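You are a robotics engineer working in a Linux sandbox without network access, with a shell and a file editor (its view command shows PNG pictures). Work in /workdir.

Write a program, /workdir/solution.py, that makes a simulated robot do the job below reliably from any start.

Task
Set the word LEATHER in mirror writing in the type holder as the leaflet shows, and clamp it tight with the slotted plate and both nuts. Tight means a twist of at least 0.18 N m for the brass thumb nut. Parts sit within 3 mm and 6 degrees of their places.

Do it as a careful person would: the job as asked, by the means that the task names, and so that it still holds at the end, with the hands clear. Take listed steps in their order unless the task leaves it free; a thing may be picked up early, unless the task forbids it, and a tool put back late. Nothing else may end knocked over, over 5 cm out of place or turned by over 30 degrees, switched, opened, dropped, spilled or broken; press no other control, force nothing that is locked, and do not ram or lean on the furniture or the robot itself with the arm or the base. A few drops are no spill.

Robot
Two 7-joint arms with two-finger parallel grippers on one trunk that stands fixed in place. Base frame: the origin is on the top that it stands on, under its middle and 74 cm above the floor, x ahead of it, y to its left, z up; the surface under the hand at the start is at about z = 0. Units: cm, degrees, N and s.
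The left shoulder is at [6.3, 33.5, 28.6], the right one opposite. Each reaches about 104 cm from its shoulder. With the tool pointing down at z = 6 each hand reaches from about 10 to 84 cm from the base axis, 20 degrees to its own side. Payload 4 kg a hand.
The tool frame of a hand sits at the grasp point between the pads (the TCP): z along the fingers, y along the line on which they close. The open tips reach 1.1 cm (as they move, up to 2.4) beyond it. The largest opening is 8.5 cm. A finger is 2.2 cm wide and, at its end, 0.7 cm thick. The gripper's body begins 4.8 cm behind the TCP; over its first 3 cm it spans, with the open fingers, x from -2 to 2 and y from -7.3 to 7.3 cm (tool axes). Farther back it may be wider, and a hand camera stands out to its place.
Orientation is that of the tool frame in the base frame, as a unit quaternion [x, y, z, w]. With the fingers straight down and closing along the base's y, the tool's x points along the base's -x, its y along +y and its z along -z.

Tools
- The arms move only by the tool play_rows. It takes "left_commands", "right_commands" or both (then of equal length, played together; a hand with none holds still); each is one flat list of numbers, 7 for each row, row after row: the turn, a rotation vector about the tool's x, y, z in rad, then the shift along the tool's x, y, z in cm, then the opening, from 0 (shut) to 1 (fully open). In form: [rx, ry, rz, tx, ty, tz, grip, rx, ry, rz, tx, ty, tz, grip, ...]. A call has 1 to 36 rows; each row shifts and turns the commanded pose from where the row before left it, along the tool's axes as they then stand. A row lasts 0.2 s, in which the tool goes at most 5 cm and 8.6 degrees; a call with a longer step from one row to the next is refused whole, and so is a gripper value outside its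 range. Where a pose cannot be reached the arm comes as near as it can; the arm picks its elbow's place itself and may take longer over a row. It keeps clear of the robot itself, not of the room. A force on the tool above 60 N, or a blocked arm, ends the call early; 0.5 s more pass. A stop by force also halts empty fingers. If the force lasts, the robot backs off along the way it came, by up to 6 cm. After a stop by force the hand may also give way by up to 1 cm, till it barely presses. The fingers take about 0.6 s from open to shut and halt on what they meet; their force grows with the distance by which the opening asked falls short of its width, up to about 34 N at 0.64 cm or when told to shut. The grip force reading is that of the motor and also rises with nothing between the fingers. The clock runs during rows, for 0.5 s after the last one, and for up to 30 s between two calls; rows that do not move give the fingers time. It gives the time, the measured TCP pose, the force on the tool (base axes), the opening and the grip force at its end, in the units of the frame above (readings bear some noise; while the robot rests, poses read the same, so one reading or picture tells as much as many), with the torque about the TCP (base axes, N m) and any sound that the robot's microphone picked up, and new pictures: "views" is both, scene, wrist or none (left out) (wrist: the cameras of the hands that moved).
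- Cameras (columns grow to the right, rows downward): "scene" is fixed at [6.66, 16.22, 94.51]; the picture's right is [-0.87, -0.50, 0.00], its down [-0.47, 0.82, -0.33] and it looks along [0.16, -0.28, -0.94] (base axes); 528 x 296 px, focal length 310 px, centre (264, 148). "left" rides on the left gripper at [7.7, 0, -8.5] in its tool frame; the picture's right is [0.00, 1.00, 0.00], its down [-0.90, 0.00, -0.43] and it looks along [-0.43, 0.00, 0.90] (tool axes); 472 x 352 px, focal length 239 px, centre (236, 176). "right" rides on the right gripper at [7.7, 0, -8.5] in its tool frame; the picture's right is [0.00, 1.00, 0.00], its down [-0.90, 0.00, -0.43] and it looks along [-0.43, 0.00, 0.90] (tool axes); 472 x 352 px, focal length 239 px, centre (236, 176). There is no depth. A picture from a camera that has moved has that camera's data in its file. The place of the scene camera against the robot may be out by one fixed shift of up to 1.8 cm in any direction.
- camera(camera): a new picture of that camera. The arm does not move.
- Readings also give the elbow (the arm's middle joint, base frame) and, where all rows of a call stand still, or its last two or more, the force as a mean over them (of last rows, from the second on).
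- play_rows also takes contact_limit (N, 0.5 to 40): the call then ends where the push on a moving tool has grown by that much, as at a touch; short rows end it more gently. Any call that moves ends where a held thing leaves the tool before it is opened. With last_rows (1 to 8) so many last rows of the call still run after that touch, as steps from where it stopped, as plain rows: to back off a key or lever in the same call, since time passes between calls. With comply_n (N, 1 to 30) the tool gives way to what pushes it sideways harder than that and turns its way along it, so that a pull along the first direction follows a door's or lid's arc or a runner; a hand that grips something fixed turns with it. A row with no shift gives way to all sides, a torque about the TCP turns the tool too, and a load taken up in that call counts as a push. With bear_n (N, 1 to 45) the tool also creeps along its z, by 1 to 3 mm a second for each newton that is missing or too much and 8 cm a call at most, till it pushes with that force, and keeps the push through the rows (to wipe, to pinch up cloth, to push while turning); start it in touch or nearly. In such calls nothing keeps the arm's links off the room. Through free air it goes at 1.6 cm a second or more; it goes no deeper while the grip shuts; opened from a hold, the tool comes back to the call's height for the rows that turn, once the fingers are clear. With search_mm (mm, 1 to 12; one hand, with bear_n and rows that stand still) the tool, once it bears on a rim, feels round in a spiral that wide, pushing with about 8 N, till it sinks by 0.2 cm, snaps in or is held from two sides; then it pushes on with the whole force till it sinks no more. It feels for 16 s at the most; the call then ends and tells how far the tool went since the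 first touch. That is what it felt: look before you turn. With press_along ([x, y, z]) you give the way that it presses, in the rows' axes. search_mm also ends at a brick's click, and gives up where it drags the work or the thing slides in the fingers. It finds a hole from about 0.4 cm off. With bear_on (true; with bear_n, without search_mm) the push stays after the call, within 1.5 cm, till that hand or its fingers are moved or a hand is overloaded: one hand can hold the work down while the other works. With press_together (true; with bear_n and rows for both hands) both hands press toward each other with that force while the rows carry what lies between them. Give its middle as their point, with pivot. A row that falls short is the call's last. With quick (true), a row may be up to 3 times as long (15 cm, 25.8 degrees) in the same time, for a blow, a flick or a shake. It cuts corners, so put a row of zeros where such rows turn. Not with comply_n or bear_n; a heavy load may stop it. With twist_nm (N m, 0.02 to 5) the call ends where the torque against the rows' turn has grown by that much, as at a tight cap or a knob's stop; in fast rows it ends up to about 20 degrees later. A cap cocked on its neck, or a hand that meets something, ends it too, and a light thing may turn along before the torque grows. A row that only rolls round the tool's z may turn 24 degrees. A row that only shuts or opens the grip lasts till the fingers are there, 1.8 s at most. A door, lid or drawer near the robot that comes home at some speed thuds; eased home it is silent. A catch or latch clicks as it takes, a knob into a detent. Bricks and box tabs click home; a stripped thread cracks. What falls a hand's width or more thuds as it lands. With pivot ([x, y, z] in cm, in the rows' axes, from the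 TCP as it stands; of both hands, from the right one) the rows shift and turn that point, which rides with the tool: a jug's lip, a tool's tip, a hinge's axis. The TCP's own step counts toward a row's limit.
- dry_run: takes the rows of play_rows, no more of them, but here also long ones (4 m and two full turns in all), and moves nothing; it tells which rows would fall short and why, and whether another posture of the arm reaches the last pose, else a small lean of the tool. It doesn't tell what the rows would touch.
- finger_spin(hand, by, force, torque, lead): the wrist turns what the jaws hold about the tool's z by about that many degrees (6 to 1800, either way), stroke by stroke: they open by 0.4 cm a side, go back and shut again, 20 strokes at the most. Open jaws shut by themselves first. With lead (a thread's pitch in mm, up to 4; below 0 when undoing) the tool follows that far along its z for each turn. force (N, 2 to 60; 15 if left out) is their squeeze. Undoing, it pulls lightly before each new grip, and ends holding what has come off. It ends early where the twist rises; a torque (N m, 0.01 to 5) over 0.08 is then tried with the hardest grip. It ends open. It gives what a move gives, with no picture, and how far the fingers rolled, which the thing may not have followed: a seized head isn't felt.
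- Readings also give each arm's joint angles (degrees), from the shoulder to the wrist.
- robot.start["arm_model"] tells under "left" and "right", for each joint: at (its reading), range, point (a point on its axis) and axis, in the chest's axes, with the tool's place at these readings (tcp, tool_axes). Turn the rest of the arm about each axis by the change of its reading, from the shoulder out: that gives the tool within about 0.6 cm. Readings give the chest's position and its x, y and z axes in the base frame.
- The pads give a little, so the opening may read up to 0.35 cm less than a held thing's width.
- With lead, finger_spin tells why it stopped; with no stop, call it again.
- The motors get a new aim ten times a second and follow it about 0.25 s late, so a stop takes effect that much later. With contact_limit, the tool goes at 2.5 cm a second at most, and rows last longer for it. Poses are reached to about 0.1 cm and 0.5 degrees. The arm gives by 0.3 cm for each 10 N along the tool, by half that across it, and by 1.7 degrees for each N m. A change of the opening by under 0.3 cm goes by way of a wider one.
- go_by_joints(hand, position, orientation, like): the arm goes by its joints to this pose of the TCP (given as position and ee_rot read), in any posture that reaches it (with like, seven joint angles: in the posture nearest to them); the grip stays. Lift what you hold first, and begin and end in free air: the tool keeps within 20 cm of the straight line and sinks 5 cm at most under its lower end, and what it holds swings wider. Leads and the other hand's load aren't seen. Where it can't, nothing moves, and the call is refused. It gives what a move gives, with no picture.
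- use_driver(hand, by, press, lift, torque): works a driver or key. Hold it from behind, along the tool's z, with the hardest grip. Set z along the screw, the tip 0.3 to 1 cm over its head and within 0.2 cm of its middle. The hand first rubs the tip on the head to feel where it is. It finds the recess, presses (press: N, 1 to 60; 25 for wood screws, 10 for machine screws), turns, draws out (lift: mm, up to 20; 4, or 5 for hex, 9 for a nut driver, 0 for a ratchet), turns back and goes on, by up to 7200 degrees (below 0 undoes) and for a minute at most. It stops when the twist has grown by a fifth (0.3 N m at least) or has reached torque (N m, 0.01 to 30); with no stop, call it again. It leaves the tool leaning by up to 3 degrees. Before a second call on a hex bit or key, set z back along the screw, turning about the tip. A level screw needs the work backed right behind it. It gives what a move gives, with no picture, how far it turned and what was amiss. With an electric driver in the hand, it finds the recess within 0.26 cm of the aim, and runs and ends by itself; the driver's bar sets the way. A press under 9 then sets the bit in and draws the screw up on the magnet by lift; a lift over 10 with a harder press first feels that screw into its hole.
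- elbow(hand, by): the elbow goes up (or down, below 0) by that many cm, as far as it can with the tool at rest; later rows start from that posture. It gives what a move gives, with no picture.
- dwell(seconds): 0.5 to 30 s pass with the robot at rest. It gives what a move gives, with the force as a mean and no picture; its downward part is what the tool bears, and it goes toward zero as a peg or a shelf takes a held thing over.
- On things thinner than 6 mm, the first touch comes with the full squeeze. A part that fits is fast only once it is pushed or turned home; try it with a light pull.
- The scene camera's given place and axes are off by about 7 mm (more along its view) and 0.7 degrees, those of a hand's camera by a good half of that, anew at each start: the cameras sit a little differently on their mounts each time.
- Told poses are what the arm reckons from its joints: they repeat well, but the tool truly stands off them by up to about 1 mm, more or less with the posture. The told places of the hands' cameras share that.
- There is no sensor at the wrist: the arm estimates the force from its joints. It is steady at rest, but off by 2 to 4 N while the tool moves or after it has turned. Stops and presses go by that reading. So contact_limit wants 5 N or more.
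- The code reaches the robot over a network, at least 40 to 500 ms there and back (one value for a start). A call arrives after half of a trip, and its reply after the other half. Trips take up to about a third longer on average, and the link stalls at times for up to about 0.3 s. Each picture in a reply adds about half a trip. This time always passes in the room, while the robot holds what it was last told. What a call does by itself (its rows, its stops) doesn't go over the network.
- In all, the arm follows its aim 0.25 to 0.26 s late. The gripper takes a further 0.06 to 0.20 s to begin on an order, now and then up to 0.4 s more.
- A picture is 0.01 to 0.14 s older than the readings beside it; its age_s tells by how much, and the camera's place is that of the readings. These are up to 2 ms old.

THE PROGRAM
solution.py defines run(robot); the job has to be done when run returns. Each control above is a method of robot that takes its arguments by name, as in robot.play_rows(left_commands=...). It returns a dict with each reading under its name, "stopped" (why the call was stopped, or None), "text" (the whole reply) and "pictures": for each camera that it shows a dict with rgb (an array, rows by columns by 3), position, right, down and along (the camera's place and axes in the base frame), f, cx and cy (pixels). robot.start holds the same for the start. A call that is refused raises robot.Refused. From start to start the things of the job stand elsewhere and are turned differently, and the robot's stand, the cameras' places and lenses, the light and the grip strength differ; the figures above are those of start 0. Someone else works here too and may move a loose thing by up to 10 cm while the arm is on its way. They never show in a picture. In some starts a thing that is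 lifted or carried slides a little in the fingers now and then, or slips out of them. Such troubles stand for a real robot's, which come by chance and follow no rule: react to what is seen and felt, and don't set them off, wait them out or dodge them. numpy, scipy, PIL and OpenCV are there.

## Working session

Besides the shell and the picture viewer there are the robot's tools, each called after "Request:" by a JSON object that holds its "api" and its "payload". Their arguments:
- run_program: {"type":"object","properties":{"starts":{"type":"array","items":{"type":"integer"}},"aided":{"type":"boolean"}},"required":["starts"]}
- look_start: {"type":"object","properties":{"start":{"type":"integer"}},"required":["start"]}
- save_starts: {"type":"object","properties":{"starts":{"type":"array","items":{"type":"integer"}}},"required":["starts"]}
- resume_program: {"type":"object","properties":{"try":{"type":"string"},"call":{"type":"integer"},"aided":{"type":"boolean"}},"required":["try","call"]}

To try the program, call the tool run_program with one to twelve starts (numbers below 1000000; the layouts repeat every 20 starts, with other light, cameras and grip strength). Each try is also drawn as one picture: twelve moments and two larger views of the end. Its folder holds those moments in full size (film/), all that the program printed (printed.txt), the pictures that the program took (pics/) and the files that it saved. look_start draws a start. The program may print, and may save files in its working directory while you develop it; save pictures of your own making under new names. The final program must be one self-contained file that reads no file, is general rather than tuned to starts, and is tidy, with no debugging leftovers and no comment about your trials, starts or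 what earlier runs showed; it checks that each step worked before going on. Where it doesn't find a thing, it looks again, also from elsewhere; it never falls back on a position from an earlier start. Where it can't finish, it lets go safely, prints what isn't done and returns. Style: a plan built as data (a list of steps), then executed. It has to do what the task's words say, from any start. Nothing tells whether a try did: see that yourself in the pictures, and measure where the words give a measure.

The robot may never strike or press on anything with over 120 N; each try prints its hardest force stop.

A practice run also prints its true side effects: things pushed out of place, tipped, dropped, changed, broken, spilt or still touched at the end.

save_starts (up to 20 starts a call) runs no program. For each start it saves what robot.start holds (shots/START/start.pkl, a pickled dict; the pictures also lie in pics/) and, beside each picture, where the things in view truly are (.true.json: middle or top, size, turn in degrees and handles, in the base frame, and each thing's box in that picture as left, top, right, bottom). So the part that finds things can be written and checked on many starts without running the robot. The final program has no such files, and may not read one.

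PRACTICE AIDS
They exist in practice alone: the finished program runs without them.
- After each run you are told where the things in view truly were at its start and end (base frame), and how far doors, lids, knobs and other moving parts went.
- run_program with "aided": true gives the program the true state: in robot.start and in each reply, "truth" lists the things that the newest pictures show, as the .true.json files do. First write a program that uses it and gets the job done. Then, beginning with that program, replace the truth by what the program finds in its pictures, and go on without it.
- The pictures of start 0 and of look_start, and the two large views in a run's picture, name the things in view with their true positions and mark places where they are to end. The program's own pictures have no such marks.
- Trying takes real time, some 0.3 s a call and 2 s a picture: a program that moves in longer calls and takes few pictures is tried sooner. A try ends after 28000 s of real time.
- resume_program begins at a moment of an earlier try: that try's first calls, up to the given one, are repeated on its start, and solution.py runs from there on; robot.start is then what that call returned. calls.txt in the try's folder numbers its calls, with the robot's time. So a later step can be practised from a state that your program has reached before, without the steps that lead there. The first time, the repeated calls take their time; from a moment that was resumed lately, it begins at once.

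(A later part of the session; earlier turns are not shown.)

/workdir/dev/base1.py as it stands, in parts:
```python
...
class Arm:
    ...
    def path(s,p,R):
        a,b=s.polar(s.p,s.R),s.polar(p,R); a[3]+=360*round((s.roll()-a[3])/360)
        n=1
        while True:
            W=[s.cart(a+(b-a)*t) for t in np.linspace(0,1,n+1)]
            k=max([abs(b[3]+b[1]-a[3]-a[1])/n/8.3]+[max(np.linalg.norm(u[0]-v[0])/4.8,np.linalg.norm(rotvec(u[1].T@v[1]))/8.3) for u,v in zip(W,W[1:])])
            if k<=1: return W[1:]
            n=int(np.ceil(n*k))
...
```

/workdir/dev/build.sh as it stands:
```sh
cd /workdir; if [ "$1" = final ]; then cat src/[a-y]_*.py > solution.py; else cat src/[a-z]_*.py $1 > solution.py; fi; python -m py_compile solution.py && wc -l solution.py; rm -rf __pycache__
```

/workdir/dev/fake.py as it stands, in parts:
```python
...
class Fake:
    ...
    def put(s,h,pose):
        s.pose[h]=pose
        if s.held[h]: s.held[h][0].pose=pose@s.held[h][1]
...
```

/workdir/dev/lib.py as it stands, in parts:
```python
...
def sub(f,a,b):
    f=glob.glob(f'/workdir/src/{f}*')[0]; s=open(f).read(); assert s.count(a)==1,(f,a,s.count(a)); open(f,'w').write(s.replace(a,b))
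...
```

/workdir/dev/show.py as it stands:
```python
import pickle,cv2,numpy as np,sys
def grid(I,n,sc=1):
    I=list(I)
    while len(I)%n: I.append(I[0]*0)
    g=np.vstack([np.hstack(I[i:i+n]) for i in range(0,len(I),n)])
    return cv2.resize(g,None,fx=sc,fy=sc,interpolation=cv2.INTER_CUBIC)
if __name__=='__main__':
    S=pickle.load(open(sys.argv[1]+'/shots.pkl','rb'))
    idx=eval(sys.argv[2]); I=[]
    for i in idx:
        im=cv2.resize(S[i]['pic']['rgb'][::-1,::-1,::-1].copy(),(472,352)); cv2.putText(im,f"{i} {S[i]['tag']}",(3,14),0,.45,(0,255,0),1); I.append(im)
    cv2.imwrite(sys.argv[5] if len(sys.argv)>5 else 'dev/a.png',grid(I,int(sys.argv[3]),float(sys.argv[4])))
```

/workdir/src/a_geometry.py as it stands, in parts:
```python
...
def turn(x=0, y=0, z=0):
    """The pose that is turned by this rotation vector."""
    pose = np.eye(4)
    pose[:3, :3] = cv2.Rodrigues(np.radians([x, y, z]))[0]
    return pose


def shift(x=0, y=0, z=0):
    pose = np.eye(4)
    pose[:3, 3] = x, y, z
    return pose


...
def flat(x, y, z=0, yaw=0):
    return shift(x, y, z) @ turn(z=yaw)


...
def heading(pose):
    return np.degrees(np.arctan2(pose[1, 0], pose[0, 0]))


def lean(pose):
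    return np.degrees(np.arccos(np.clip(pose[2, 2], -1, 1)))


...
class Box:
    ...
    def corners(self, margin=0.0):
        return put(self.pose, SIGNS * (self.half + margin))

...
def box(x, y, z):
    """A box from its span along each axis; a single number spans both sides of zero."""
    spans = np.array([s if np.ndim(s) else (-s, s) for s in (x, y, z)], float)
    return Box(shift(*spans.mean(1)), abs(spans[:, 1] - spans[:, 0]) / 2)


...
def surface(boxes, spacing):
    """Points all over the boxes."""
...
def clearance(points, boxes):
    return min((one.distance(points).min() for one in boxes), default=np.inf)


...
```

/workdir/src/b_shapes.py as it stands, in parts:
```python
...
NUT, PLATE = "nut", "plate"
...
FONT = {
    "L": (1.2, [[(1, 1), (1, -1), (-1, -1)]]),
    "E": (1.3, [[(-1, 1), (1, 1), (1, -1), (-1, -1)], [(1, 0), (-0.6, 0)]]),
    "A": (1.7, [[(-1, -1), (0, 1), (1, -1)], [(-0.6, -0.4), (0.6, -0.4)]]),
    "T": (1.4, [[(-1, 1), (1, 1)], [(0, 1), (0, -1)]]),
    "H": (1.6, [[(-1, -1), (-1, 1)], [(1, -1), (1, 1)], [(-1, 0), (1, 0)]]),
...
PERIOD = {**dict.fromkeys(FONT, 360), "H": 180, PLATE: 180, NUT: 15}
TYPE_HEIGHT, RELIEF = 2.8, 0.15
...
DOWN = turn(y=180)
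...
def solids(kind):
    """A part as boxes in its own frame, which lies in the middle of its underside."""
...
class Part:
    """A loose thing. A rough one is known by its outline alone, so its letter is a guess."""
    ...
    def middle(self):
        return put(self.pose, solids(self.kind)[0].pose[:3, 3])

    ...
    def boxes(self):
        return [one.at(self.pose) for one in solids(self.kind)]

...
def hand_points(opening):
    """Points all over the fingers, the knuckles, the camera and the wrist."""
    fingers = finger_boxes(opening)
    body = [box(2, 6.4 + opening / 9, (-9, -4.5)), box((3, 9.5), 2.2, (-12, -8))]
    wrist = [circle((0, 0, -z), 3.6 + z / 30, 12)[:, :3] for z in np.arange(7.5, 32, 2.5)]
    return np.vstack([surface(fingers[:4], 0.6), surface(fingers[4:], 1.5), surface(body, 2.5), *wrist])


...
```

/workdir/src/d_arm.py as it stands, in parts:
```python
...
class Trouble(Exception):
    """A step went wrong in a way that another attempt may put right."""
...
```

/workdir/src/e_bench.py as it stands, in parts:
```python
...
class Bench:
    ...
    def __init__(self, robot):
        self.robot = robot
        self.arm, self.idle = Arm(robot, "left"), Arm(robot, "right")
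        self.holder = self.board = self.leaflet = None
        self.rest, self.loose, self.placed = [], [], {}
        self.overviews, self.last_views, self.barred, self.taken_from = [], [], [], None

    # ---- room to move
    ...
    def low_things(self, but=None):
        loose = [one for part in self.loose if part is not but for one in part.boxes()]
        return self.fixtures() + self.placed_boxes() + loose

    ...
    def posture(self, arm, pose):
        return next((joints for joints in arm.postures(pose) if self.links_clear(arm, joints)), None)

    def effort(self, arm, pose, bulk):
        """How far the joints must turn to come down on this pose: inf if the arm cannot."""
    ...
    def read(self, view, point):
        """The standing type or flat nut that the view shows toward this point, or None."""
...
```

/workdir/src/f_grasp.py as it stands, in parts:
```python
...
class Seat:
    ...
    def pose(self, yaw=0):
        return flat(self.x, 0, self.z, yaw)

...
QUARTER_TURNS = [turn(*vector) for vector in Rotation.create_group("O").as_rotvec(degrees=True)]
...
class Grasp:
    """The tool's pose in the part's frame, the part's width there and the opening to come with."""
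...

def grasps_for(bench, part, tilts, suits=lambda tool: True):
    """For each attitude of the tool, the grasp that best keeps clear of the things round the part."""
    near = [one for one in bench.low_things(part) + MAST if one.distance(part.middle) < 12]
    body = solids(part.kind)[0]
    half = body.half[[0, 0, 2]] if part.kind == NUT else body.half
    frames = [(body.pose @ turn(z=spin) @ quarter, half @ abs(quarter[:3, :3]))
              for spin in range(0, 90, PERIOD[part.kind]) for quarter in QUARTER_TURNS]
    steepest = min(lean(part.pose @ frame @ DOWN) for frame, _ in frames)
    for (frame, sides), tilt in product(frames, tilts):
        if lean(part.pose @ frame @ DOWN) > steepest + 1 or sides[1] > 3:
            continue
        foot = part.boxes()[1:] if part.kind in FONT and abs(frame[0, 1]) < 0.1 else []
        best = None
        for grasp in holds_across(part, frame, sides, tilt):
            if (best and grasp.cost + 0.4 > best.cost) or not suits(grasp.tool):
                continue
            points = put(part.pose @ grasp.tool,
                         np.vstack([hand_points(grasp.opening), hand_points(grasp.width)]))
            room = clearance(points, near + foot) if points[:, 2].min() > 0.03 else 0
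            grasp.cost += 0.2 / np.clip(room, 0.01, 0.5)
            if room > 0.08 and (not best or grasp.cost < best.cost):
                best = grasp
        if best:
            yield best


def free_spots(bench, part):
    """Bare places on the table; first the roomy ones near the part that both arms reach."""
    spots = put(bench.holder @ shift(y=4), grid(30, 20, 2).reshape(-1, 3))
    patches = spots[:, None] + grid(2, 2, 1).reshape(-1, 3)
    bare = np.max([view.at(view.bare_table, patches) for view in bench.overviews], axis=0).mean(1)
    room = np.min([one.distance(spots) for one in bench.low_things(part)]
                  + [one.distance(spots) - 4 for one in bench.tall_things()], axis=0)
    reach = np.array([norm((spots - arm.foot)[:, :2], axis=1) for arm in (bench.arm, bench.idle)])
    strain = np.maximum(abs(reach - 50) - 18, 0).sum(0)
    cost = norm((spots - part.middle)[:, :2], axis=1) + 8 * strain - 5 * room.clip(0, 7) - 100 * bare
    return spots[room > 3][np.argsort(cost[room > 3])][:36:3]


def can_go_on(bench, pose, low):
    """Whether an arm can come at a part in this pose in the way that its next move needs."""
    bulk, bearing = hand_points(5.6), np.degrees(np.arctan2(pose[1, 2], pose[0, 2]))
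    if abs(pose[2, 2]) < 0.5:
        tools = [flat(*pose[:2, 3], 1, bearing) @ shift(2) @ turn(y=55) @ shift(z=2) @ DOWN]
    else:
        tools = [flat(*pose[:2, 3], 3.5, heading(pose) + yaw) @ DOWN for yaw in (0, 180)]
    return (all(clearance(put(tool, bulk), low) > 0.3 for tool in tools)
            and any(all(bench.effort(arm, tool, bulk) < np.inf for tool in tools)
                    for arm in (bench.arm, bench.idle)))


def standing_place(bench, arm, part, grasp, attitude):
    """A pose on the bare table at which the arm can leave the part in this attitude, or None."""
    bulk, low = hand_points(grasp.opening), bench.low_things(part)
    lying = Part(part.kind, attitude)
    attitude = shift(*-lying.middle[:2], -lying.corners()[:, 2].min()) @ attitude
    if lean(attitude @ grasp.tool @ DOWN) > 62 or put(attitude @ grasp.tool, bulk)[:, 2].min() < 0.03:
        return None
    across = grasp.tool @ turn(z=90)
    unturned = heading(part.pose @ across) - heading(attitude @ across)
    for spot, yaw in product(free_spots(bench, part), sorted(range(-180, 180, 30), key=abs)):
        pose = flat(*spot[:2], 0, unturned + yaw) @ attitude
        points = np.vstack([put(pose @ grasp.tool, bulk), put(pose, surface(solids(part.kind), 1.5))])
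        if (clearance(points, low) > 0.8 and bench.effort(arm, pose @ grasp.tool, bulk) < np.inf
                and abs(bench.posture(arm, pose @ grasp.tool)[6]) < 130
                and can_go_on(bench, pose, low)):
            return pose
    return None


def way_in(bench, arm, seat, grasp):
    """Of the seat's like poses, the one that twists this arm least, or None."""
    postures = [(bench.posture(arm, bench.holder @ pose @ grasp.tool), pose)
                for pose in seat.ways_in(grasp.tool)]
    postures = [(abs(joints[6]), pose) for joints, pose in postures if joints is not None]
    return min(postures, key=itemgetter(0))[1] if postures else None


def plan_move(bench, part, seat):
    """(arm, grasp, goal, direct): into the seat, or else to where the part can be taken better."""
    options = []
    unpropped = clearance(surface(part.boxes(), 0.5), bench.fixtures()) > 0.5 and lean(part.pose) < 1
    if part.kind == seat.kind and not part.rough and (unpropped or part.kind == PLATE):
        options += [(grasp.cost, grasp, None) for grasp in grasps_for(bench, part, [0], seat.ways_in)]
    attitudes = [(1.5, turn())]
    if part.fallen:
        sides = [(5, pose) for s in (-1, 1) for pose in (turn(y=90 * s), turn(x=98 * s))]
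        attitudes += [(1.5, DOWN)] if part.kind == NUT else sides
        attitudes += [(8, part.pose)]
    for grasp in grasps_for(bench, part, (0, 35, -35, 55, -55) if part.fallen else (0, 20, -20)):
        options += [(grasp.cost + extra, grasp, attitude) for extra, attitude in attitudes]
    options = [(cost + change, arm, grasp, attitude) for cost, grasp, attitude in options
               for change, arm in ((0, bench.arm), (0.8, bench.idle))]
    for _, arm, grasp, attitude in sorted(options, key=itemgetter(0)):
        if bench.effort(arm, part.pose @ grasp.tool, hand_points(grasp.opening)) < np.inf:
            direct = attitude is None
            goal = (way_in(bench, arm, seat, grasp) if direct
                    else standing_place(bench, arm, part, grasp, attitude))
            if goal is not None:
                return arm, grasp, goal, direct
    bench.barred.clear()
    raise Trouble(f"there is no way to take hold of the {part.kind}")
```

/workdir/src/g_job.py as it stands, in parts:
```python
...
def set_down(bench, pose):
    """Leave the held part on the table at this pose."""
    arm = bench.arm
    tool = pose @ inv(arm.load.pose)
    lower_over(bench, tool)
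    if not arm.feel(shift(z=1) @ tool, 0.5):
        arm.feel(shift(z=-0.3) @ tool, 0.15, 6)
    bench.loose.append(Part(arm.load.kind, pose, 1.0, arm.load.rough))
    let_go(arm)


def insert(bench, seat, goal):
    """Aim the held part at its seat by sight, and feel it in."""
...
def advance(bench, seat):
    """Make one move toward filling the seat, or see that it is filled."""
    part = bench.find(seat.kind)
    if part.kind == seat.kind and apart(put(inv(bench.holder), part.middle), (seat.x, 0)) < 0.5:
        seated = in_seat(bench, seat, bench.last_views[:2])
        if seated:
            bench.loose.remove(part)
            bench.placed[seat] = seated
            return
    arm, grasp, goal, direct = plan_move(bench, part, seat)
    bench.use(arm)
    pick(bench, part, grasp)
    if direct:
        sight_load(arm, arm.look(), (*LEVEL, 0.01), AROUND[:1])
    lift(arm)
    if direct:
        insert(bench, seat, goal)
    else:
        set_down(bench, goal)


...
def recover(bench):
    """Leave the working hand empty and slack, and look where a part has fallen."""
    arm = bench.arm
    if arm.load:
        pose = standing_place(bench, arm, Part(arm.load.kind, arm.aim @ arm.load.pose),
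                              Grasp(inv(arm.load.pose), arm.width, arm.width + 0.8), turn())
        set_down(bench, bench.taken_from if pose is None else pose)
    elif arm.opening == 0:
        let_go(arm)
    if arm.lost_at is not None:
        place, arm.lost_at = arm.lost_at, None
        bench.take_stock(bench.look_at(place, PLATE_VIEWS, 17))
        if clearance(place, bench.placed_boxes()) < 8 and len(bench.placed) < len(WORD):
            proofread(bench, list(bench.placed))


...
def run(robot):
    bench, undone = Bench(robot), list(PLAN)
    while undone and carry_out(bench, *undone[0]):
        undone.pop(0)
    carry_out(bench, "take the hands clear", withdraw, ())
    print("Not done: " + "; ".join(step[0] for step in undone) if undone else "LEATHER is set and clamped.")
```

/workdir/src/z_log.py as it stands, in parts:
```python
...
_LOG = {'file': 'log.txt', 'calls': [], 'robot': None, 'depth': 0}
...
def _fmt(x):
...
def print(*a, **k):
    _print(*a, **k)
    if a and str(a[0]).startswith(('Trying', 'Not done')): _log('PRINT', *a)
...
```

```bash
cd /workdir/dev; grep -E "STEP|EVENT|plan_move|examine|PRINT|stock" /tmp/fake13.txt | cut -c1-420 | sed -n 18,50p;  grep -E "STEP|EVENT|plan_move|examine|PRINT|HIT" /tmp/fake18.txt | cut -c1-220 | sed -n 1,30p; grep -B8 -A8 "left arm has no" /tmp/fake18.txt | cut -c1-220
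```

```text
100  EVENT E<36.91 -10.36 0.00 y-36.3>
103 PRINT Trying to set the E type: the E is no longer where it was
109 examine  E<37.97 -15.48 0.00 y42.8> -> None (0.4s)
113 examine  E<36.90 -10.37 -0.11 y-36.4> -> E<36.91 -10.36 0.00 y-36.2> (0.4s)
113 plan_move  E<36.91 -10.36 0.00 y-36.2> Seat(E 3.27) -> [left Grasp(<-0.60 0.00 3.57 y0.0v> w1.8 o3.4 c0.98) <3.27 0.00 1.60 y0.0> True] (0.1s)
135 examine  E<30.00 1.24 1.60 y-90.0> -> E<30.00 1.23 1.56 y-89.8> (0.3s)
135 STEP set the A type t 251
139 examine  A<22.75 -8.74 -0.19 y165.8> -> A<22.80 -8.70 0.00 y166.0> (0.4s)
139 plan_move  A<22.80 -8.70 0.00 y166.0> Seat(A 1.76) -> [left Grasp(<-0.40 0.00 3.57 y180.0v> w1.8 o3.4 c0.81) <1.76 0.00 1.60 y0.0> True] (0.1s)
148  EVENT A<12.24 -3.14 1.27 y-176.7 t98.0>
149 PRINT Trying to set the A type: the A slipped out of the fingers
156 stock [?<46.65 21.57 0.00 y0.0> plate<30.68 21.91 1.31 y4.0> ?<32.48 30.98 0.00 y0.0> nut<23.41 -1.81 0.06 y-0.0> V<38.79 0.11 0.59 y-89.5> R<22.85 9.90 -0.17 y91.2> M<44.22 6.70 0.50 y-90.1> nut<29.00 -13.88 0.05 y-0.0> H<26.96 -23.69 -0.16 y164.7> L<12.06 -2.75 0.02 y-86.4> ?<12.18 -0.99 0.00 y0.0>]
168 examine  ?<12.18 -0.99 0.00 y0.0> -> A<12.24 -3.12 1.30 y-175.4 t98.9> (1.7s)
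168  TROUBLE plan_move there is no way to take hold of the A
168 PRINT Trying to set the A type: there is no way to take hold of the A
174 examine  A<12.24 -3.12 1.30 y-175.4 t98.9> -> L<11.81 -1.08 0.00 y178.2> (0.6s)
186 examine  ?<12.56 -2.81 0.00 y0.0> -> H<12.66 -1.99 2.67 y-78.0 t18.1v> (1.5s)
186  TROUBLE plan_move there is no way to take hold of the H
186 PRINT Trying to set the A type: there is no way to take hold of the H
190 examine  H<12.66 -1.99 2.67 y-78.0 t18.1v> -> None (0.4s)
194 examine  ?<32.48 30.98 0.00 y0.0> -> T<32.40 31.20 0.00 y169.0> (0.7s)
198 examine  ?<46.65 21.57 0.00 y0.0> -> E<46.80 21.51 0.00 y56.9> (0.4s)
202 examine  M<44.22 6.70 0.50 y-90.1> -> M<44.21 6.70 0.53 y-90.0> (0.6s)
206 examine  V<38.79 0.11 0.59 y-89.5> -> V<38.81 0.10 0.54 y-90.1> (0.6s)
210 examine  R<22.85 9.90 -0.17 y91.2> -> R<22.90 9.90 0.00 y91.0> (0.4s)
214 examine  nut<23.41 -1.81 0.06 y-0.0> -> nut<23.39 -1.80 0.00 y-0.0> (0.4s)
218 examine  nut<29.00 -13.88 0.05 y-0.0> -> nut<29.00 -13.90 0.00 y-0.0> (0.4s)
222 examine  H<26.96 -23.69 -0.16 y164.7> -> H<27.00 -23.59 0.00 y-15.0> (0.5s)
230 stock [plate<30.68 21.91 1.31 y4.0> L<11.93 -1.50 -0.00 y180.0> T<32.40 31.20 0.00 y169.0> E<46.80 21.51 0.00 y56.9> M<44.21 6.70 0.53 y-90.0> V<38.81 0.10 0.54 y-90.1> R<22.90 9.90 0.00 y91.0> nut<23.39 -1.80 0.00 y-0.0> nut<29.00 -13.90 0.00 y-0.0> H<27.00 -23.59 0.00 y-15.0>]
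236 stock [plate<30.68 21.91 1.31 y4.0> L<11.93 -1.50 -0.00 y180.0> T<32.40 31.20 0.00 y169.0> E<46.80 21.51 0.00 y56.9> M<44.21 6.70 0.53 y-90.0> V<38.81 0.10 0.54 y-90.1> R<22.90 9.90 0.00 y91.0> nut<23.39 -1.80 0.00 y-0.0> nut<29.00 -13.90 0.00 y-0.0> H<27.00 -23.59 0.00 y-15.0>]
247 PRINT Trying to set the A type: no A is to be seen
251 examine  ?<22.90 9.90 0.00 y91.0> -> R<22.91 9.92 0.00 y91.0> (0.3s)
262 examine  ?<11.93 -1.50 -0.00 y180.0> -> A<12.22 -3.13 1.31 y-177.0 t99.0> (2.0s)
  0 STEP raise both arms t 0.00
  2 STEP survey the table t 8
 20 STEP set the L type t 68
 24 examine  L<23.81 10.02 -0.08 y94.0> -> L<23.80 10.02 0.00 y93.8> (0.4s)
 24 plan_move  L<23.80 10.02 0.00 y93.8> Seat(L 4.53) -> [left Grasp(<-0.00 -0.35 3.58 y90.0v> w1.2 o2.8 c0.78) <14.00 -3.50 0.00 y-146.2> False] (0.5s)
 32  EVENT L<14.75 0.47 1.27 y-172.8 t98.0>
 33 PRINT Trying to set the L type: the L slipped out of the fingers
 61 examine  L<14.17 2.46 0.03 y-175.4> -> L<14.74 0.49 1.32 y-172.4 t99.5> (2.7s)
 61 plan_move  L<14.74 0.49 1.32 y-172.4 t99.5> Seat(L 4.53) -> [right Grasp(<0.00 3.03 1.65 y0.0 t90.0> w1.2 o1.9 c2.38) <38.46 -25.67 1.27 y97.6 t98.0> False] (1.3s)
 90 examine  L<38.46 -25.67 1.27 y97.6 t98.0> -> L<38.50 -25.62 1.33 y95.8 t98.0> (1.6s)
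 90 plan_move  L<38.50 -25.62 1.33 y95.8 t98.0> Seat(L 4.53) -> [right Grasp(<0.00 1.78 1.65 y0.0 t90.0> w1.2 o2.8 c0.61) <38.46 -25.62 1.27 y95.8 t98.0> False] (1.2s)
117 examine  L<38.46 -25.62 1.27 y95.8 t98.0> -> L<38.50 -25.64 1.27 y96.0 t98.0> (1.5s)
117 plan_move  L<38.50 -25.64 1.27 y96.0 t98.0> Seat(L 4.53) -> [right Grasp(<0.00 1.78 1.65 y0.0 t90.0> w1.2 o2.8 c0.61) <38.46 -25.62 1.27 y96.0 t98.0> False] (1.2s)
125  EVENT L<38.79 -28.55 2.70 y111.2v>
126 PRINT Trying to set the L type: the L slipped out of the fingers
143 examine  ?<38.68 -28.76 0.00 y0.0> -> L<38.78 -28.55 2.75 y-69.0 t1.5v> (1.6s)
143 plan_move  L<38.78 -28.55 2.75 y-69.0 t1.5v> Seat(L 4.53) -> [right Grasp(<0.00 -1.42 -0.46 y90.0 t35.0> w1.2 o2.8 c1.40) <41.70 -25.71 1.27 y81.0 t98.0> False] (0.7s)
171 examine  L<41.70 -25.71 1.27 y81.0 t98.0> -> L<41.71 -25.69 1.32 y-99.0 t99.5> (1.5s)
171 plan_move  L<41.71 -25.69 1.32 y-99.0 t99.5> Seat(L 4.53) -> [left Grasp(<0.00 1.96 3.07 y-90.0 t55.0v> w1.2 o2.8 c1.35) <40.08 -25.45 0.00 y21.0> False] (0.5s)
193 examine  L<40.08 -25.45 0.00 y21.0> -> L<40.12 -25.51 0.00 y21.0> (0.6s)
193 plan_move  L<40.12 -25.51 0.00 y21.0> Seat(L 4.53) -> [left Grasp(<-0.65 0.00 3.57 y0.0v> w1.8 o3.4 c1.03) <4.53 0.00 1.60 y0.0> True] (0.1s)
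202  EVENT L<34.49 -17.93 0.60 y30.5 t90.0>
203 PRINT Trying to set the L type: the L slipped out of the fingers
222 examine  ?<35.71 -17.34 0.00 y0.0> -> E<34.53 -17.93 0.62 y-177.0 t91.3> (1.8s)
222 plan_move  E<34.53 -17.93 0.62 y-177.0 t91.3> Seat(L 4.53) -> [left Grasp(<-2.02 0.00 2.55 y180.0 t90.0> w1.8 o3.4 c1.20) <38.35 -25.54 0.65 y1.5 t90.0> False] (0.9s)
248 examine  E<38.35 -25.54 0.65 y1.5 t90.0> -> L<38.36 -25.52 0.64 y-134.0 t91.5> (2.1s)
248 plan_move  L<38.36 -25.52 0.64 y-134.0 t91.5> Seat(L 4.53) -> [right Grasp(<-1.82 0.00 3.47 y180.0 t35.0v> w1.8 o3.4 c2.13) <40.08 -25.45 0.00 y-58.8> False] (0.5s)
251 PRINT Trying to set the L type: the right arm has no clear way
262 examine  L<38.36 -25.52 0.64 y-134.0 t91.5> -> L<38.30 -25.54 0.62 y-152.5 t93.0> (1.7s)
262 plan_move  L<38.30 -25.54 0.62 y-152.5 t93.0> Seat(L 4.53) -> [right Grasp(<-2.27 0.00 2.55 y180.0 t90.0> w1.8 o3.4 c1.40) <43.52 -24.24 0.60 y151.2 t90.0> False] (1.3s)
482  holder [V481] <20.01 4.49 0.00 y-89.8>
484  play_rows {'contact_limit': 6} [20.0, 7.9, 5.0] [0.0, 0.0, 0.0] 1.80 [the force on the tool changed]
493  settled  [V490 V492] E<20.00 7.26 1.60 y-89.8> -> E<20.00 7.23 1.48 y-89.8> (0.1s)
493 examine  E<20.00 7.26 1.60 y-89.8> -> E<20.00 7.23 1.48 y-89.8> (0.3s)
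493  holder [V490 V492] <20.01 4.50 -0.00 y-89.9>
493  settled  [V490 V492] E<20.00 7.27 1.60 y-89.9> -> E<20.00 7.23 1.48 y-89.8> (0.1s)
493 in_seat  Seat(E -2.77) [V490 V492] -> E<-2.73 0.00 1.48 y0.1> (0.1s)
493 STEP set the R type t 910
500  TROUBLE examine the left arm has no clear way
500 PRINT Trying to set the R type: the left arm has no clear way
506  settled  [V502 V505] R<6.59 7.66 -0.03 y-38.0> -> R<6.61 7.70 0.00 y-37.8> (0.1s)
506 examine  R<6.43 7.80 -0.27 y-37.5> -> R<6.61 7.70 0.00 y-37.8> (0.8s)
506 plan_move  R<6.61 7.70 0.00 y-37.8> Seat(R -4.29) -> [right Grasp(<-0.00 0.00 3.58 y90.0v> w1.5 o3.1 c0.63) <32.06 -15.47 0.00 y-37.8> False] (0.6s)
506 > pick  R<6.61 7.70 0.00 y-37.8> Grasp(<-0.00 0.00 3.58 y90.0v> w1.5 o3.1 c0.63)
513 > set_down  <32.06 -15.47 0.00 y-37.8>
513  route  [6.6, 7.7, 5.6] [32.1, -15.5, 3.6] -> [[17.0, -3.5, 0.0]] (0.1s)
517  play_rows {'contact_limit': 6} [32.1, -15.5, 3.6] [0.0, 0.0, 0.0] 1.50 [the force on the tool changed]
526  settled  [V523 V525] R<32.06 -15.47 0.00 y-37.8> -> R<32.04 -15.49 0.00 y-37.8> (0.1s)
```

```bash
cd /workdir/dev; python - <<'E'
from lib import *
sub('f_','''        tools = [flat(*pose[:2, 3], 1, bearing) @ shift(2) @ turn(y=55) @ shift(z=2) @ DOWN]
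''','''        tools = [flat(*pose[:2, 3], 1, bearing + yaw) @ shift(2) @ turn(y=58) @ shift(z=3) @ DOWN
                 for yaw in (-15, 15)]
''')
sub('f_','''    body = solids(part.kind)[0]
    half = body.half[[0, 0, 2]] if part.kind == NUT else body.half
    frames = [(body.pose @ turn(z=spin) @ quarter, half @ abs(quarter[:3, :3]))
              for spin in range(0, 90, PERIOD[part.kind]) for quarter in QUARTER_TURNS]
''','''    frames = list(grasp_frames(part.kind))
''')
sub('f_','''def grasps_for(''','''def grasp_frames(kind):
    """Each way to face the part squarely: the tool's axes at its middle, its half sizes on them."""
    body = solids(kind)[0]
    for spin, quarter in product(range(0, 90, PERIOD[kind]), QUARTER_TURNS):
        end_to_end = kind in FONT and abs(quarter[2, 1]) > 0.5
        held = box(*body.half[:2], (0, TYPE_HEIGHT)) if end_to_end else body
        half = held.half[[0, 0, 2]] if kind == NUT else held.half
        yield held.pose @ turn(z=spin) @ quarter, half @ abs(quarter[:3, :3])


def grasps_for(''')
sub('f_','''abs(frame[0, 1]) < 0.1 else []''','''abs(frame[1, 1]) > 0.5 else []''')
sub('f_','''    cost = norm((spots - part.middle)[:, :2], axis=1) + 8 * strain - 5 * room.clip(0, 7) - 100 * bare
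''','''    cost = norm((spots - part.middle)[:, :2], axis=1) + 8 * strain - 5 * room.clip(0, 7) - 100 * bare
    for place in bench.used_places:
        cost += 12 * (norm((spots - place)[:, :2], axis=1) < 6)
''')
sub('e_','''        self.overviews, self.last_views, self.barred, self.taken_from = [], [], [], None
''','''        self.overviews, self.last_views, self.taken_from = [], [], None
        self.barred, self.used_places = [], []
''')
sub('g_','''    bench.loose.append(Part(arm.load.kind, pose, 1.0, arm.load.rough))
''','''    bench.loose.append(Part(arm.load.kind, pose, 1.0, arm.load.rough))
    bench.used_places.append(pose[:3, 3])
''')
sub('g_','''            bench.placed[seat] = seated
''','''            bench.placed[seat], bench.used_places = seated, []
''')
E
python fake.py "[18]" "[('drop',1),('drop',4),('drop',7),('move',2)]" > /tmp/a.out 2>&1 &
python fake.py "[13]" "[('drop',2),('drop',5),('drop',8),('drop',12),('move',3)]" > /tmp/b.out 2>&1; wait; cat /tmp/a.out /tmp/b.out; sh build.sh
```

```text
== 18
Trying to set the L type: the L slipped out of the fingers
Trying to set the L type: there is no way to take hold of the L
Trying to set the L type: there is no way to take hold of the L
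Trying to set the L type: there is no way to take hold of the L
Trying to set the L type: there is no way to take hold of the L
Trying to set the L type: there is no way to take hold of the L
Not done: set the L type; set the E type; set the A type; set the T type; set the H type; set the E type; set the R type; proofread the word; lay on the slotted plate; start the right nut; start the left nut; tighten the left nut; tighten the right nut; try the left nut again; see that both nuts are down; proofread the clamped word
sim 224 real 132 calls 102 pics 44 grabs 1 hits 0
== 13
Trying to set the E type: the E slipped out of the fingers
Trying to set the E type: the E is no longer where it was
Trying to set the A type: the A slipped out of the fingers
Trying to set the A type: the A slipped out of the fingers
Trying to set the T type: the T slipped out of the fingers
LEATHER is set and clamped.
sim 1445 real 54 calls 670 pics 173 grabs 21 hits 1
1824 solution.py
```

```bash
cd /workdir/dev; cat > /tmp/dbg.py <<'E'
import sys; sys.path.insert(0,'/workdir/dev')
import fake, lib
from lib import *
f0=lib.plan_move
def pm(bench,part,seat):
    if part.fallen:
        low=bench.low_things(part); print(lib._fmt(part))
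        for spot in free_spots(bench,part):
            out=''
            for b in range(0,360,15):
                tool=flat(*spot[:2],1,b)@shift(0.6)@turn(y=58)@shift(z=3)@DOWN; bulk=hand_points(5.6)
                e=[bench.effort(a,tool,bulk)<np.inf for a in (bench.arm,bench.idle)]
                c='.lrb'[e[0]+2*e[1]]
                out+=c.upper() if clearance(put(tool,bulk),low)>.3 else c
            print(spot[:2].round(),out)
        raise SystemExit
    return f0(bench,part,seat)
lib.plan_move=pm
f=fake.Fake(18,[('drop',1)]); lib._LOG.update(file='/tmp/fake12.txt',calls=[]); open(lib._LOG['file'],'w'); lib.run(f)
E
python /tmp/dbg.py
```

```text
Trying to set the L type: the L slipped out of the fingers
L<14.74 0.49 1.32 y-172.4 t99.5>
[12.  0.] bbbbl...............rbbb
[14. -4.] bbbbll...............bbb
[ 34. -15.] ......bl.r.rr...........
[14. -6.] bbbbll...............lbb
[ 40. -25.] ........rrrr...........L
[ 42. -23.] ..........rr............
[ 44. -23.] ...........rR...........
[12. -8.] bbBbl.................bb
[ 12. -10.] bbBBl.................Bb
[34. 29.] ..............llbbr.....
[ 30. -21.] l...rblbb..rr.........ll
[32. 31.] ..R...........llbBBb....
```

```bash
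cd /workdir/dev; python - <<'E'
from lib import *
s=open('/workdir/src/f_grasp.py').read()
a=s.index('def can_go_on'); b=s.index('def way_in')
s=s[:a]+'''def can_go_on(bench, pose, low):
    """Whether an arm can come at a part in this pose in the way that its next move needs."""
    bulk, bearing = hand_points(4.0), np.degrees(np.arctan2(pose[1, 2], pose[0, 2]))
    if abs(pose[2, 2]) < 0.5:
        tools = [flat(*pose[:2, 3], 1.2, bearing + yaw) @ turn(y=55) @ shift(z=3.5) @ DOWN
                 for yaw in (-8, 8)]
    else:
        tools = [flat(*pose[:2, 3], 3.5, heading(pose) + yaw) @ DOWN for yaw in (0, 180)]
    return (all(clearance(put(tool, bulk), low) > 0.2 for tool in tools)
            and any(all(bench.effort(arm, tool, bulk) < np.inf for tool in tools)
                    for arm in (bench.arm, bench.idle)))


def standing_places(bench, arm, part, grasp, attitude):
    """Poses on the bare table at which the arm can leave the part in this attitude."""
    bulk, low = hand_points(grasp.opening), bench.low_things(part)
    lying = Part(part.kind, attitude)
    attitude = shift(*-lying.middle[:2], -lying.corners()[:, 2].min()) @ attitude
    if lean(attitude @ grasp.tool @ DOWN) > 62 or put(attitude @ grasp.tool, bulk)[:, 2].min() < 0.03:
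        return
    across = grasp.tool @ turn(z=90)
    unturned = heading(part.pose @ across) - heading(attitude @ across)
    points = np.vstack([put(grasp.tool, bulk), surface(solids(part.kind), 1.5)])
    for spot, yaw in product(free_spots(bench, part), sorted(range(-180, 180, 20), key=abs)):
        pose = flat(*spot[:2], 0, unturned + yaw) @ attitude
        if (clearance(put(pose, points), low) > 0.8 and bench.effort(arm, pose @ grasp.tool, bulk) < np.inf
                and abs(bench.posture(arm, pose @ grasp.tool)[6]) < 130):
            yield pose


'''+s[b:]
a=s.index('    for _, arm, grasp, attitude in sorted(options')
s=s[:a]+'''    makeshifts, low = [], bench.low_things(part)
    for _, arm, grasp, attitude in sorted(options, key=itemgetter(0)):
        if len(makeshifts) > 500:
            break
        if bench.effort(arm, part.pose @ grasp.tool, hand_points(grasp.opening)) == np.inf:
            continue
        if attitude is None:
            goal = way_in(bench, arm, seat, grasp)
            if goal is not None:
                return arm, grasp, goal, True
            continue
        for goal in standing_places(bench, arm, part, grasp, attitude):
            makeshifts.append((arm, grasp, goal, False))
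            if can_go_on(bench, goal, low):
                return makeshifts[-1]
    if makeshifts:
        return makeshifts[0]
    bench.barred.clear()
    raise Trouble(f"there is no way to take hold of the {part.kind}")
'''
s=s.replace('[:36:3]','[:60:4]')
open('/workdir/src/f_grasp.py','w').write(s)
sub('g_','''        pose = standing_place(bench, arm, Part(arm.load.kind, arm.aim @ arm.load.pose),
                              Grasp(inv(arm.load.pose), arm.width, arm.width + 0.8), turn())
        set_down(bench, bench.taken_from if pose is None else pose)
''','''        poses = standing_places(bench, arm, Part(arm.load.kind, arm.aim @ arm.load.pose),
                                Grasp(inv(arm.load.pose), arm.width, arm.width + 0.8), turn())
        set_down(bench, next(poses, bench.taken_from))
''')
E
python fake.py "[18]" "[('drop',1),('drop',4),('drop',7),('move',2)]" > /tmp/a.out 2>&1 &
python fake.py "[13,4]" "[('drop',2),('drop',5),('drop',8),('drop',12),('move',3)]" > /tmp/b.out 2>&1; wait; cat /tmp/a.out /tmp/b.out; sh build.sh; grep -E "STEP|EVENT|plan_move|PRINT|HIT" /tmp/fake18.txt | cut -c1-220 | sed -n 1,30p;
```

```text
== 18
Trying to set the L type: the L slipped out of the fingers
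Trying to set the L type: the L slipped out of the fingers
Trying to set the L type: the L slipped out of the fingers
Trying to set the R type: the left arm has no clear way
LEATHER is set and clamped.
sim 1632 real 68 calls 713 pics 176 grabs 22 hits 1
== 13
Trying to set the E type: the E slipped out of the fingers
Trying to set the E type: the E is no longer where it was
Trying to set the A type: the A slipped out of the fingers
Trying to set the A type: the A slipped out of the fingers
Trying to set the H type: the H slipped out of the fingers
LEATHER is set and clamped.
sim 1453 real 57 calls 661 pics 175 grabs 20 hits 1
== 4
Trying to set the L type: the L slipped out of the fingers
Trying to set the L type: the L is no longer where it was
Trying to set the E type: the E slipped out of the fingers
Trying to set the T type: the T slipped out of the fingers
Trying to set the T type: the T slipped out of the fingers
Trying to set the T type: there is no way to take hold of the T
Trying to set the T type: there is no way to take hold of the T
Trying to set the T type: there is no way to take hold of the T
Trying to set the T type: there is no way to take hold of the T
Trying to set the T type: there is no way to take hold of the T
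Not done: set the T type; set the H type; set the E type; set the R type; proofread the word; lay on the slotted plate; start the right nut; start the left nut; tighten the left nut; tighten the right nut; try the left nut again; see that both nuts are down; proofread the clamped word
sim 704 real 53 calls 418 pics 130 grabs 12 hits 0
1832 solution.py
  0 STEP raise both arms t 0.00
  2 STEP survey the table t 8
 20 STEP set the L type t 68
 24 plan_move  L<23.80 10.02 0.00 y93.8> Seat(L 4.53) -> [left Grasp(<-0.00 -0.35 3.58 y90.0v> w1.2 o2.8 c0.78) <42.00 -25.50 0.00 y93.8> False] (0.6s)
 32  EVENT L<25.86 -7.58 1.27 y-172.8 t98.0>
 33 PRINT Trying to set the L type: the L slipped out of the fingers
 52 plan_move  L<25.84 -7.57 1.34 y-174.0 t99.5> Seat(L 4.53) -> [left Grasp(<0.65 1.72 1.40 y0.0 t90.0> w2.8 o4.4 c1.03) <34.18 -19.13 1.27 y-173.8 t98.0> False] (0.8s)
 71  EVENT A<39.03 -14.77 0.00 y156.9>
 81 plan_move  L<34.19 -19.05 1.32 y-172.7 t96.8> Seat(L 4.53) -> [left Grasp(<0.00 1.96 3.07 y-90.0 t55.0v> w1.2 o2.8 c1.35) <42.00 -25.50 0.00 y47.3> False] (0.3s)
102 plan_move  L<42.05 -25.55 0.00 y47.3> Seat(L 4.53) -> [left Grasp(<-0.65 0.00 3.57 y0.0v> w1.8 o3.4 c1.03) <4.53 0.00 1.60 y0.0> True] (0.0s)
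111  EVENT L<22.70 -9.13 2.70 y91.3v>
112 PRINT Trying to set the L type: the L slipped out of the fingers
131 plan_move  L<22.72 -9.13 2.72 y-88.5 t0.2v> Seat(L 4.53) -> [left Grasp(<0.00 -1.42 -0.46 y90.0 t35.0> w1.2 o2.8 c1.51) <42.45 -22.98 1.27 y-108.5 t98.0> False] (1.0s)
173 plan_move  L<42.53 -23.04 1.29 y72.0 t97.2> Seat(L 4.53) -> [right Grasp(<0.00 1.78 1.65 y0.0 t90.0> w1.2 o2.8 c0.61) <43.37 -26.45 1.27 y-128.0 t98.0> False] (2.0s)
198 plan_move  L<43.32 -26.42 1.34 y-129.0 t98.9> Seat(L 4.53) -> [right Grasp(<0.00 1.96 3.07 y-90.0 t55.0v> w1.2 o2.8 c1.35) <14.04 -9.52 0.00 y-129.0> False] (0.8s)
207  EVENT L<38.65 -24.72 1.27 y-61.8 t98.0>
208 PRINT Trying to set the L type: the L slipped out of the fingers
225 plan_move  L<38.66 -24.73 1.24 y-61.5 t98.0> Seat(L 4.53) -> [right Grasp(<-0.00 1.78 0.75 y0.0 t90.0> w1.2 o2.8 c1.03) <35.66 -17.79 1.27 y-101.5 t98.0> False] (0.7s)
252 plan_move  L<35.60 -17.81 1.34 y-102.0 t98.0> Seat(L 4.53) -> [right Grasp(<0.00 1.78 1.65 y0.0 t90.0> w1.2 o2.8 c0.61) <35.66 -17.81 1.27 y-102.0 t98.0> False] (1.7s)
279 plan_move  L<35.61 -17.77 1.39 y-102.0 t99.2> Seat(L 4.53) -> [left Grasp(<0.00 1.96 3.07 y-90.0 t55.0v> w1.2 o2.8 c1.35) <34.07 -19.47 0.00 y18.0> False] (0.5s)
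301 plan_move  L<34.10 -19.50 0.00 y19.6> Seat(L 4.53) -> [left Grasp(<-0.65 0.00 3.57 y0.0v> w1.8 o3.4 c1.03) <4.53 0.00 1.60 y0.0> True] (0.1s)
324 STEP set the E type t 633
328 plan_move  E<29.60 -12.70 0.00 y84.0> Seat(E 3.27) -> [left Grasp(<-0.60 0.00 3.57 y0.0v> w1.8 o2.5 c1.43) <3.27 0.00 1.60 y0.0> True] (0.1s)
352 STEP set the A type t 683
356 plan_move  A<39.03 -14.78 0.00 y157.1> Seat(A 1.76) -> [left Grasp(<-0.40 0.00 3.57 y180.0v> w1.8 o3.4 c0.81) <1.76 0.00 1.60 y0.0> True] (0.0s)
381 STEP set the T type t 732
385 plan_move  T<22.00 -14.60 0.00 y166.0> Seat(T 0.20) -> [left Grasp(<-0.55 0.00 3.57 y0.0v> w1.8 o3.4 c0.93) <0.20 0.00 1.60 y0.0> True] (0.0s)
410 STEP set the H type t 783
414 plan_move  H<26.10 -17.01 0.00 y50.0> Seat(H -1.31) -> [left Grasp(<0.45 0.00 3.57 y0.0v> w1.8 o3.4 c0.85) <-1.31 0.00 1.60 y180.0> True] (0.1s)
439 STEP set the E type t 855
```

```bash
cd /workdir/dev; grep -E "STEP|EVENT|plan_move|PRINT|HIT|examine|stock" /tmp/fake4.txt | cut -c1-320 | tail -28; python -c "
import fake,lib
f=fake.Fake(4); print(lib._fmt(f.H),lib._fmt(f.B),lib._fmt(f.R))"
```

```text
260 examine  L<21.79 -15.88 0.06 y119.1> -> T<21.77 -16.42 2.75 y-58.6 t3.3v> (1.6s)
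260 plan_move  T<21.77 -16.42 2.75 y-58.6 t3.3v> Seat(T 0.20) -> [left Grasp(<-0.00 0.35 -0.78 y90.0> w1.4 o3.0 c0.92) <15.91 -1.53 2.75 y-58.6 t3.3v> False] (1.2s)
286 examine  T<15.91 -1.53 2.75 y-58.6 t3.3v> -> T<15.92 -1.54 2.72 y-58.5v> (1.7s)
286 plan_move  T<15.92 -1.54 2.72 y-58.5v> Seat(T 0.20) -> [left Grasp(<0.00 -1.42 -0.46 y90.0 t35.0> w1.4 o3.0 c1.40) <20.61 -2.35 1.27 y-58.5 t98.0> False] (1.0s)
315 examine  T<20.61 -2.35 1.27 y-58.5 t98.0> -> T<20.66 -2.28 1.25 y121.5 t98.0> (2.1s)
315 plan_move  T<20.66 -2.28 1.25 y121.5 t98.0> Seat(T 0.20) -> [left Grasp(<0.00 1.96 3.07 y-90.0 t55.0v> w1.4 o3.0 c1.35) <20.00 4.50 0.00 y-38.5> False] (0.3s)
336 examine  T<20.00 4.50 0.00 y-38.5> -> T<20.01 4.52 0.00 y140.9> (0.5s)
336 plan_move  T<20.01 4.52 0.00 y140.9> Seat(T 0.20) -> [left Grasp(<-0.55 0.00 3.57 y180.0v> w1.8 o3.4 c0.93) <0.20 0.00 1.60 y0.0> True] (0.1s)
345  EVENT T<33.60 -8.74 2.70 y-178.3v>
346 PRINT Trying to set the T type: the T slipped out of the fingers
353 stock [plate<36.70 14.19 1.35 y1.0> V<38.81 -9.90 0.55 y-90.0> nut<21.52 -7.90 0.04 y-0.0> R<33.90 24.10 -0.10 y12.0> H<32.77 -23.12 -0.15 y174.0> nut<48.20 -20.71 0.03 y-0.0> L<23.39 -14.67 -0.10 y-117.5> M<44.17 -3.29 0.48 y-90.0> ?<25.34 -14.18 0.00 y0.0> ?<34.19 -9.14 0.00 y0.0>]
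369 examine  ?<34.19 -9.14 0.00 y0.0> -> T<33.60 -8.74 2.74 y-178.6 t2.1v> (2.1s)
369  TROUBLE plan_move there is no way to take hold of the T
369 PRINT Trying to set the T type: there is no way to take hold of the T
381 examine  T<33.60 -8.74 2.74 y-178.6 t2.1v> -> T<33.61 -8.73 2.76 y-178.5 t1.5v> (2.2s)
381  TROUBLE plan_move there is no way to take hold of the T
381 PRINT Trying to set the T type: there is no way to take hold of the T
393 examine  T<33.61 -8.73 2.76 y-178.5 t1.5v> -> T<33.61 -8.74 2.76 y-178.5 t1.5v> (2.2s)
393  TROUBLE plan_move there is no way to take hold of the T
393 PRINT Trying to set the T type: there is no way to take hold of the T
405 examine  T<33.61 -8.74 2.76 y-178.5 t1.5v> -> T<33.61 -8.74 2.76 y-178.5 t1.5v> (2.2s)
405  TROUBLE plan_move there is no way to take hold of the T
405 PRINT Trying to set the T type: there is no way to take hold of the T
417 examine  T<33.61 -8.74 2.76 y-178.5 t1.5v> -> T<33.61 -8.73 2.76 y-178.5 t1.5v> (2.2s)
417  TROUBLE plan_move there is no way to take hold of the T
417 PRINT Trying to set the T type: there is no way to take hold of the T
417 STEP take the hands clear t 696
418 PRINT Not done: set the T type; set the H type; set the E type; set the R type; proofread the word; lay on the slotted plate; start the right nut; start the left nut; tighten the left nut; tighten the right nut; try the left nut again; see that both nuts are down; proofread the clamped word
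<30.00 -5.50 0.00 y-90.0> Box<41.50 -5.50 0.50 y-90.0>[11.2  5.   0.5] [Box<36.70 14.20 0.25 y1.0>[7.5  2.6  0.25] Box<30.20 14.09 0.90 y1.0>[1.  2.7 0.9] Box<43.20 14.31 0.90 y1.0>[1.  2.7 0.9]]
```

```bash
cd /workdir/dev; python - <<'E'
from lib import *
sub('f_','''    body = solids(kind)[0]
    for spin, quarter in product(range(0, 90, PERIOD[kind]), QUARTER_TURNS):
        end_to_end = kind in FONT and abs(quarter[2, 1]) > 0.5
        held = box(*body.half[:2], (0, TYPE_HEIGHT)) if end_to_end else body
''','''    for spin, quarter in product(range(0, 90, PERIOD[kind]), QUARTER_TURNS):
        held = solids(kind)[0]
        if kind in FONT and abs(quarter[2, 1]) > 0.5:
            held = box(*held.half[:2], (0, TYPE_HEIGHT))
        elif kind in FONT and abs(quarter[1, 1]) * quarter[2, 2] > 0.5:
            held = solids(kind)[1]
''')
sub('f_','''        foot = part.boxes()[1:] if part.kind in FONT and abs(frame[1, 1]) > 0.5 else []
''','''        over_foot = part.kind in FONT and abs(frame[1, 1]) > 0.5 and sides[1] < 1
        foot = part.boxes()[1:] if over_foot else []
''')
E
python fake.py "[4]" "[('drop',2),('drop',5),('drop',8),('drop',12),('move',3)]"; sh build.sh
```

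```text
== 4
Trying to set the L type: the L slipped out of the fingers
Trying to set the L type: the L is no longer where it was
Trying to set the E type: the E slipped out of the fingers
Trying to set the T type: the T slipped out of the fingers
Trying to set the T type: the T slipped out of the fingers
LEATHER is set and clamped.
sim 1709 real 73 calls 797 pics 208 grabs 25 hits 1
1835 solution.py
```

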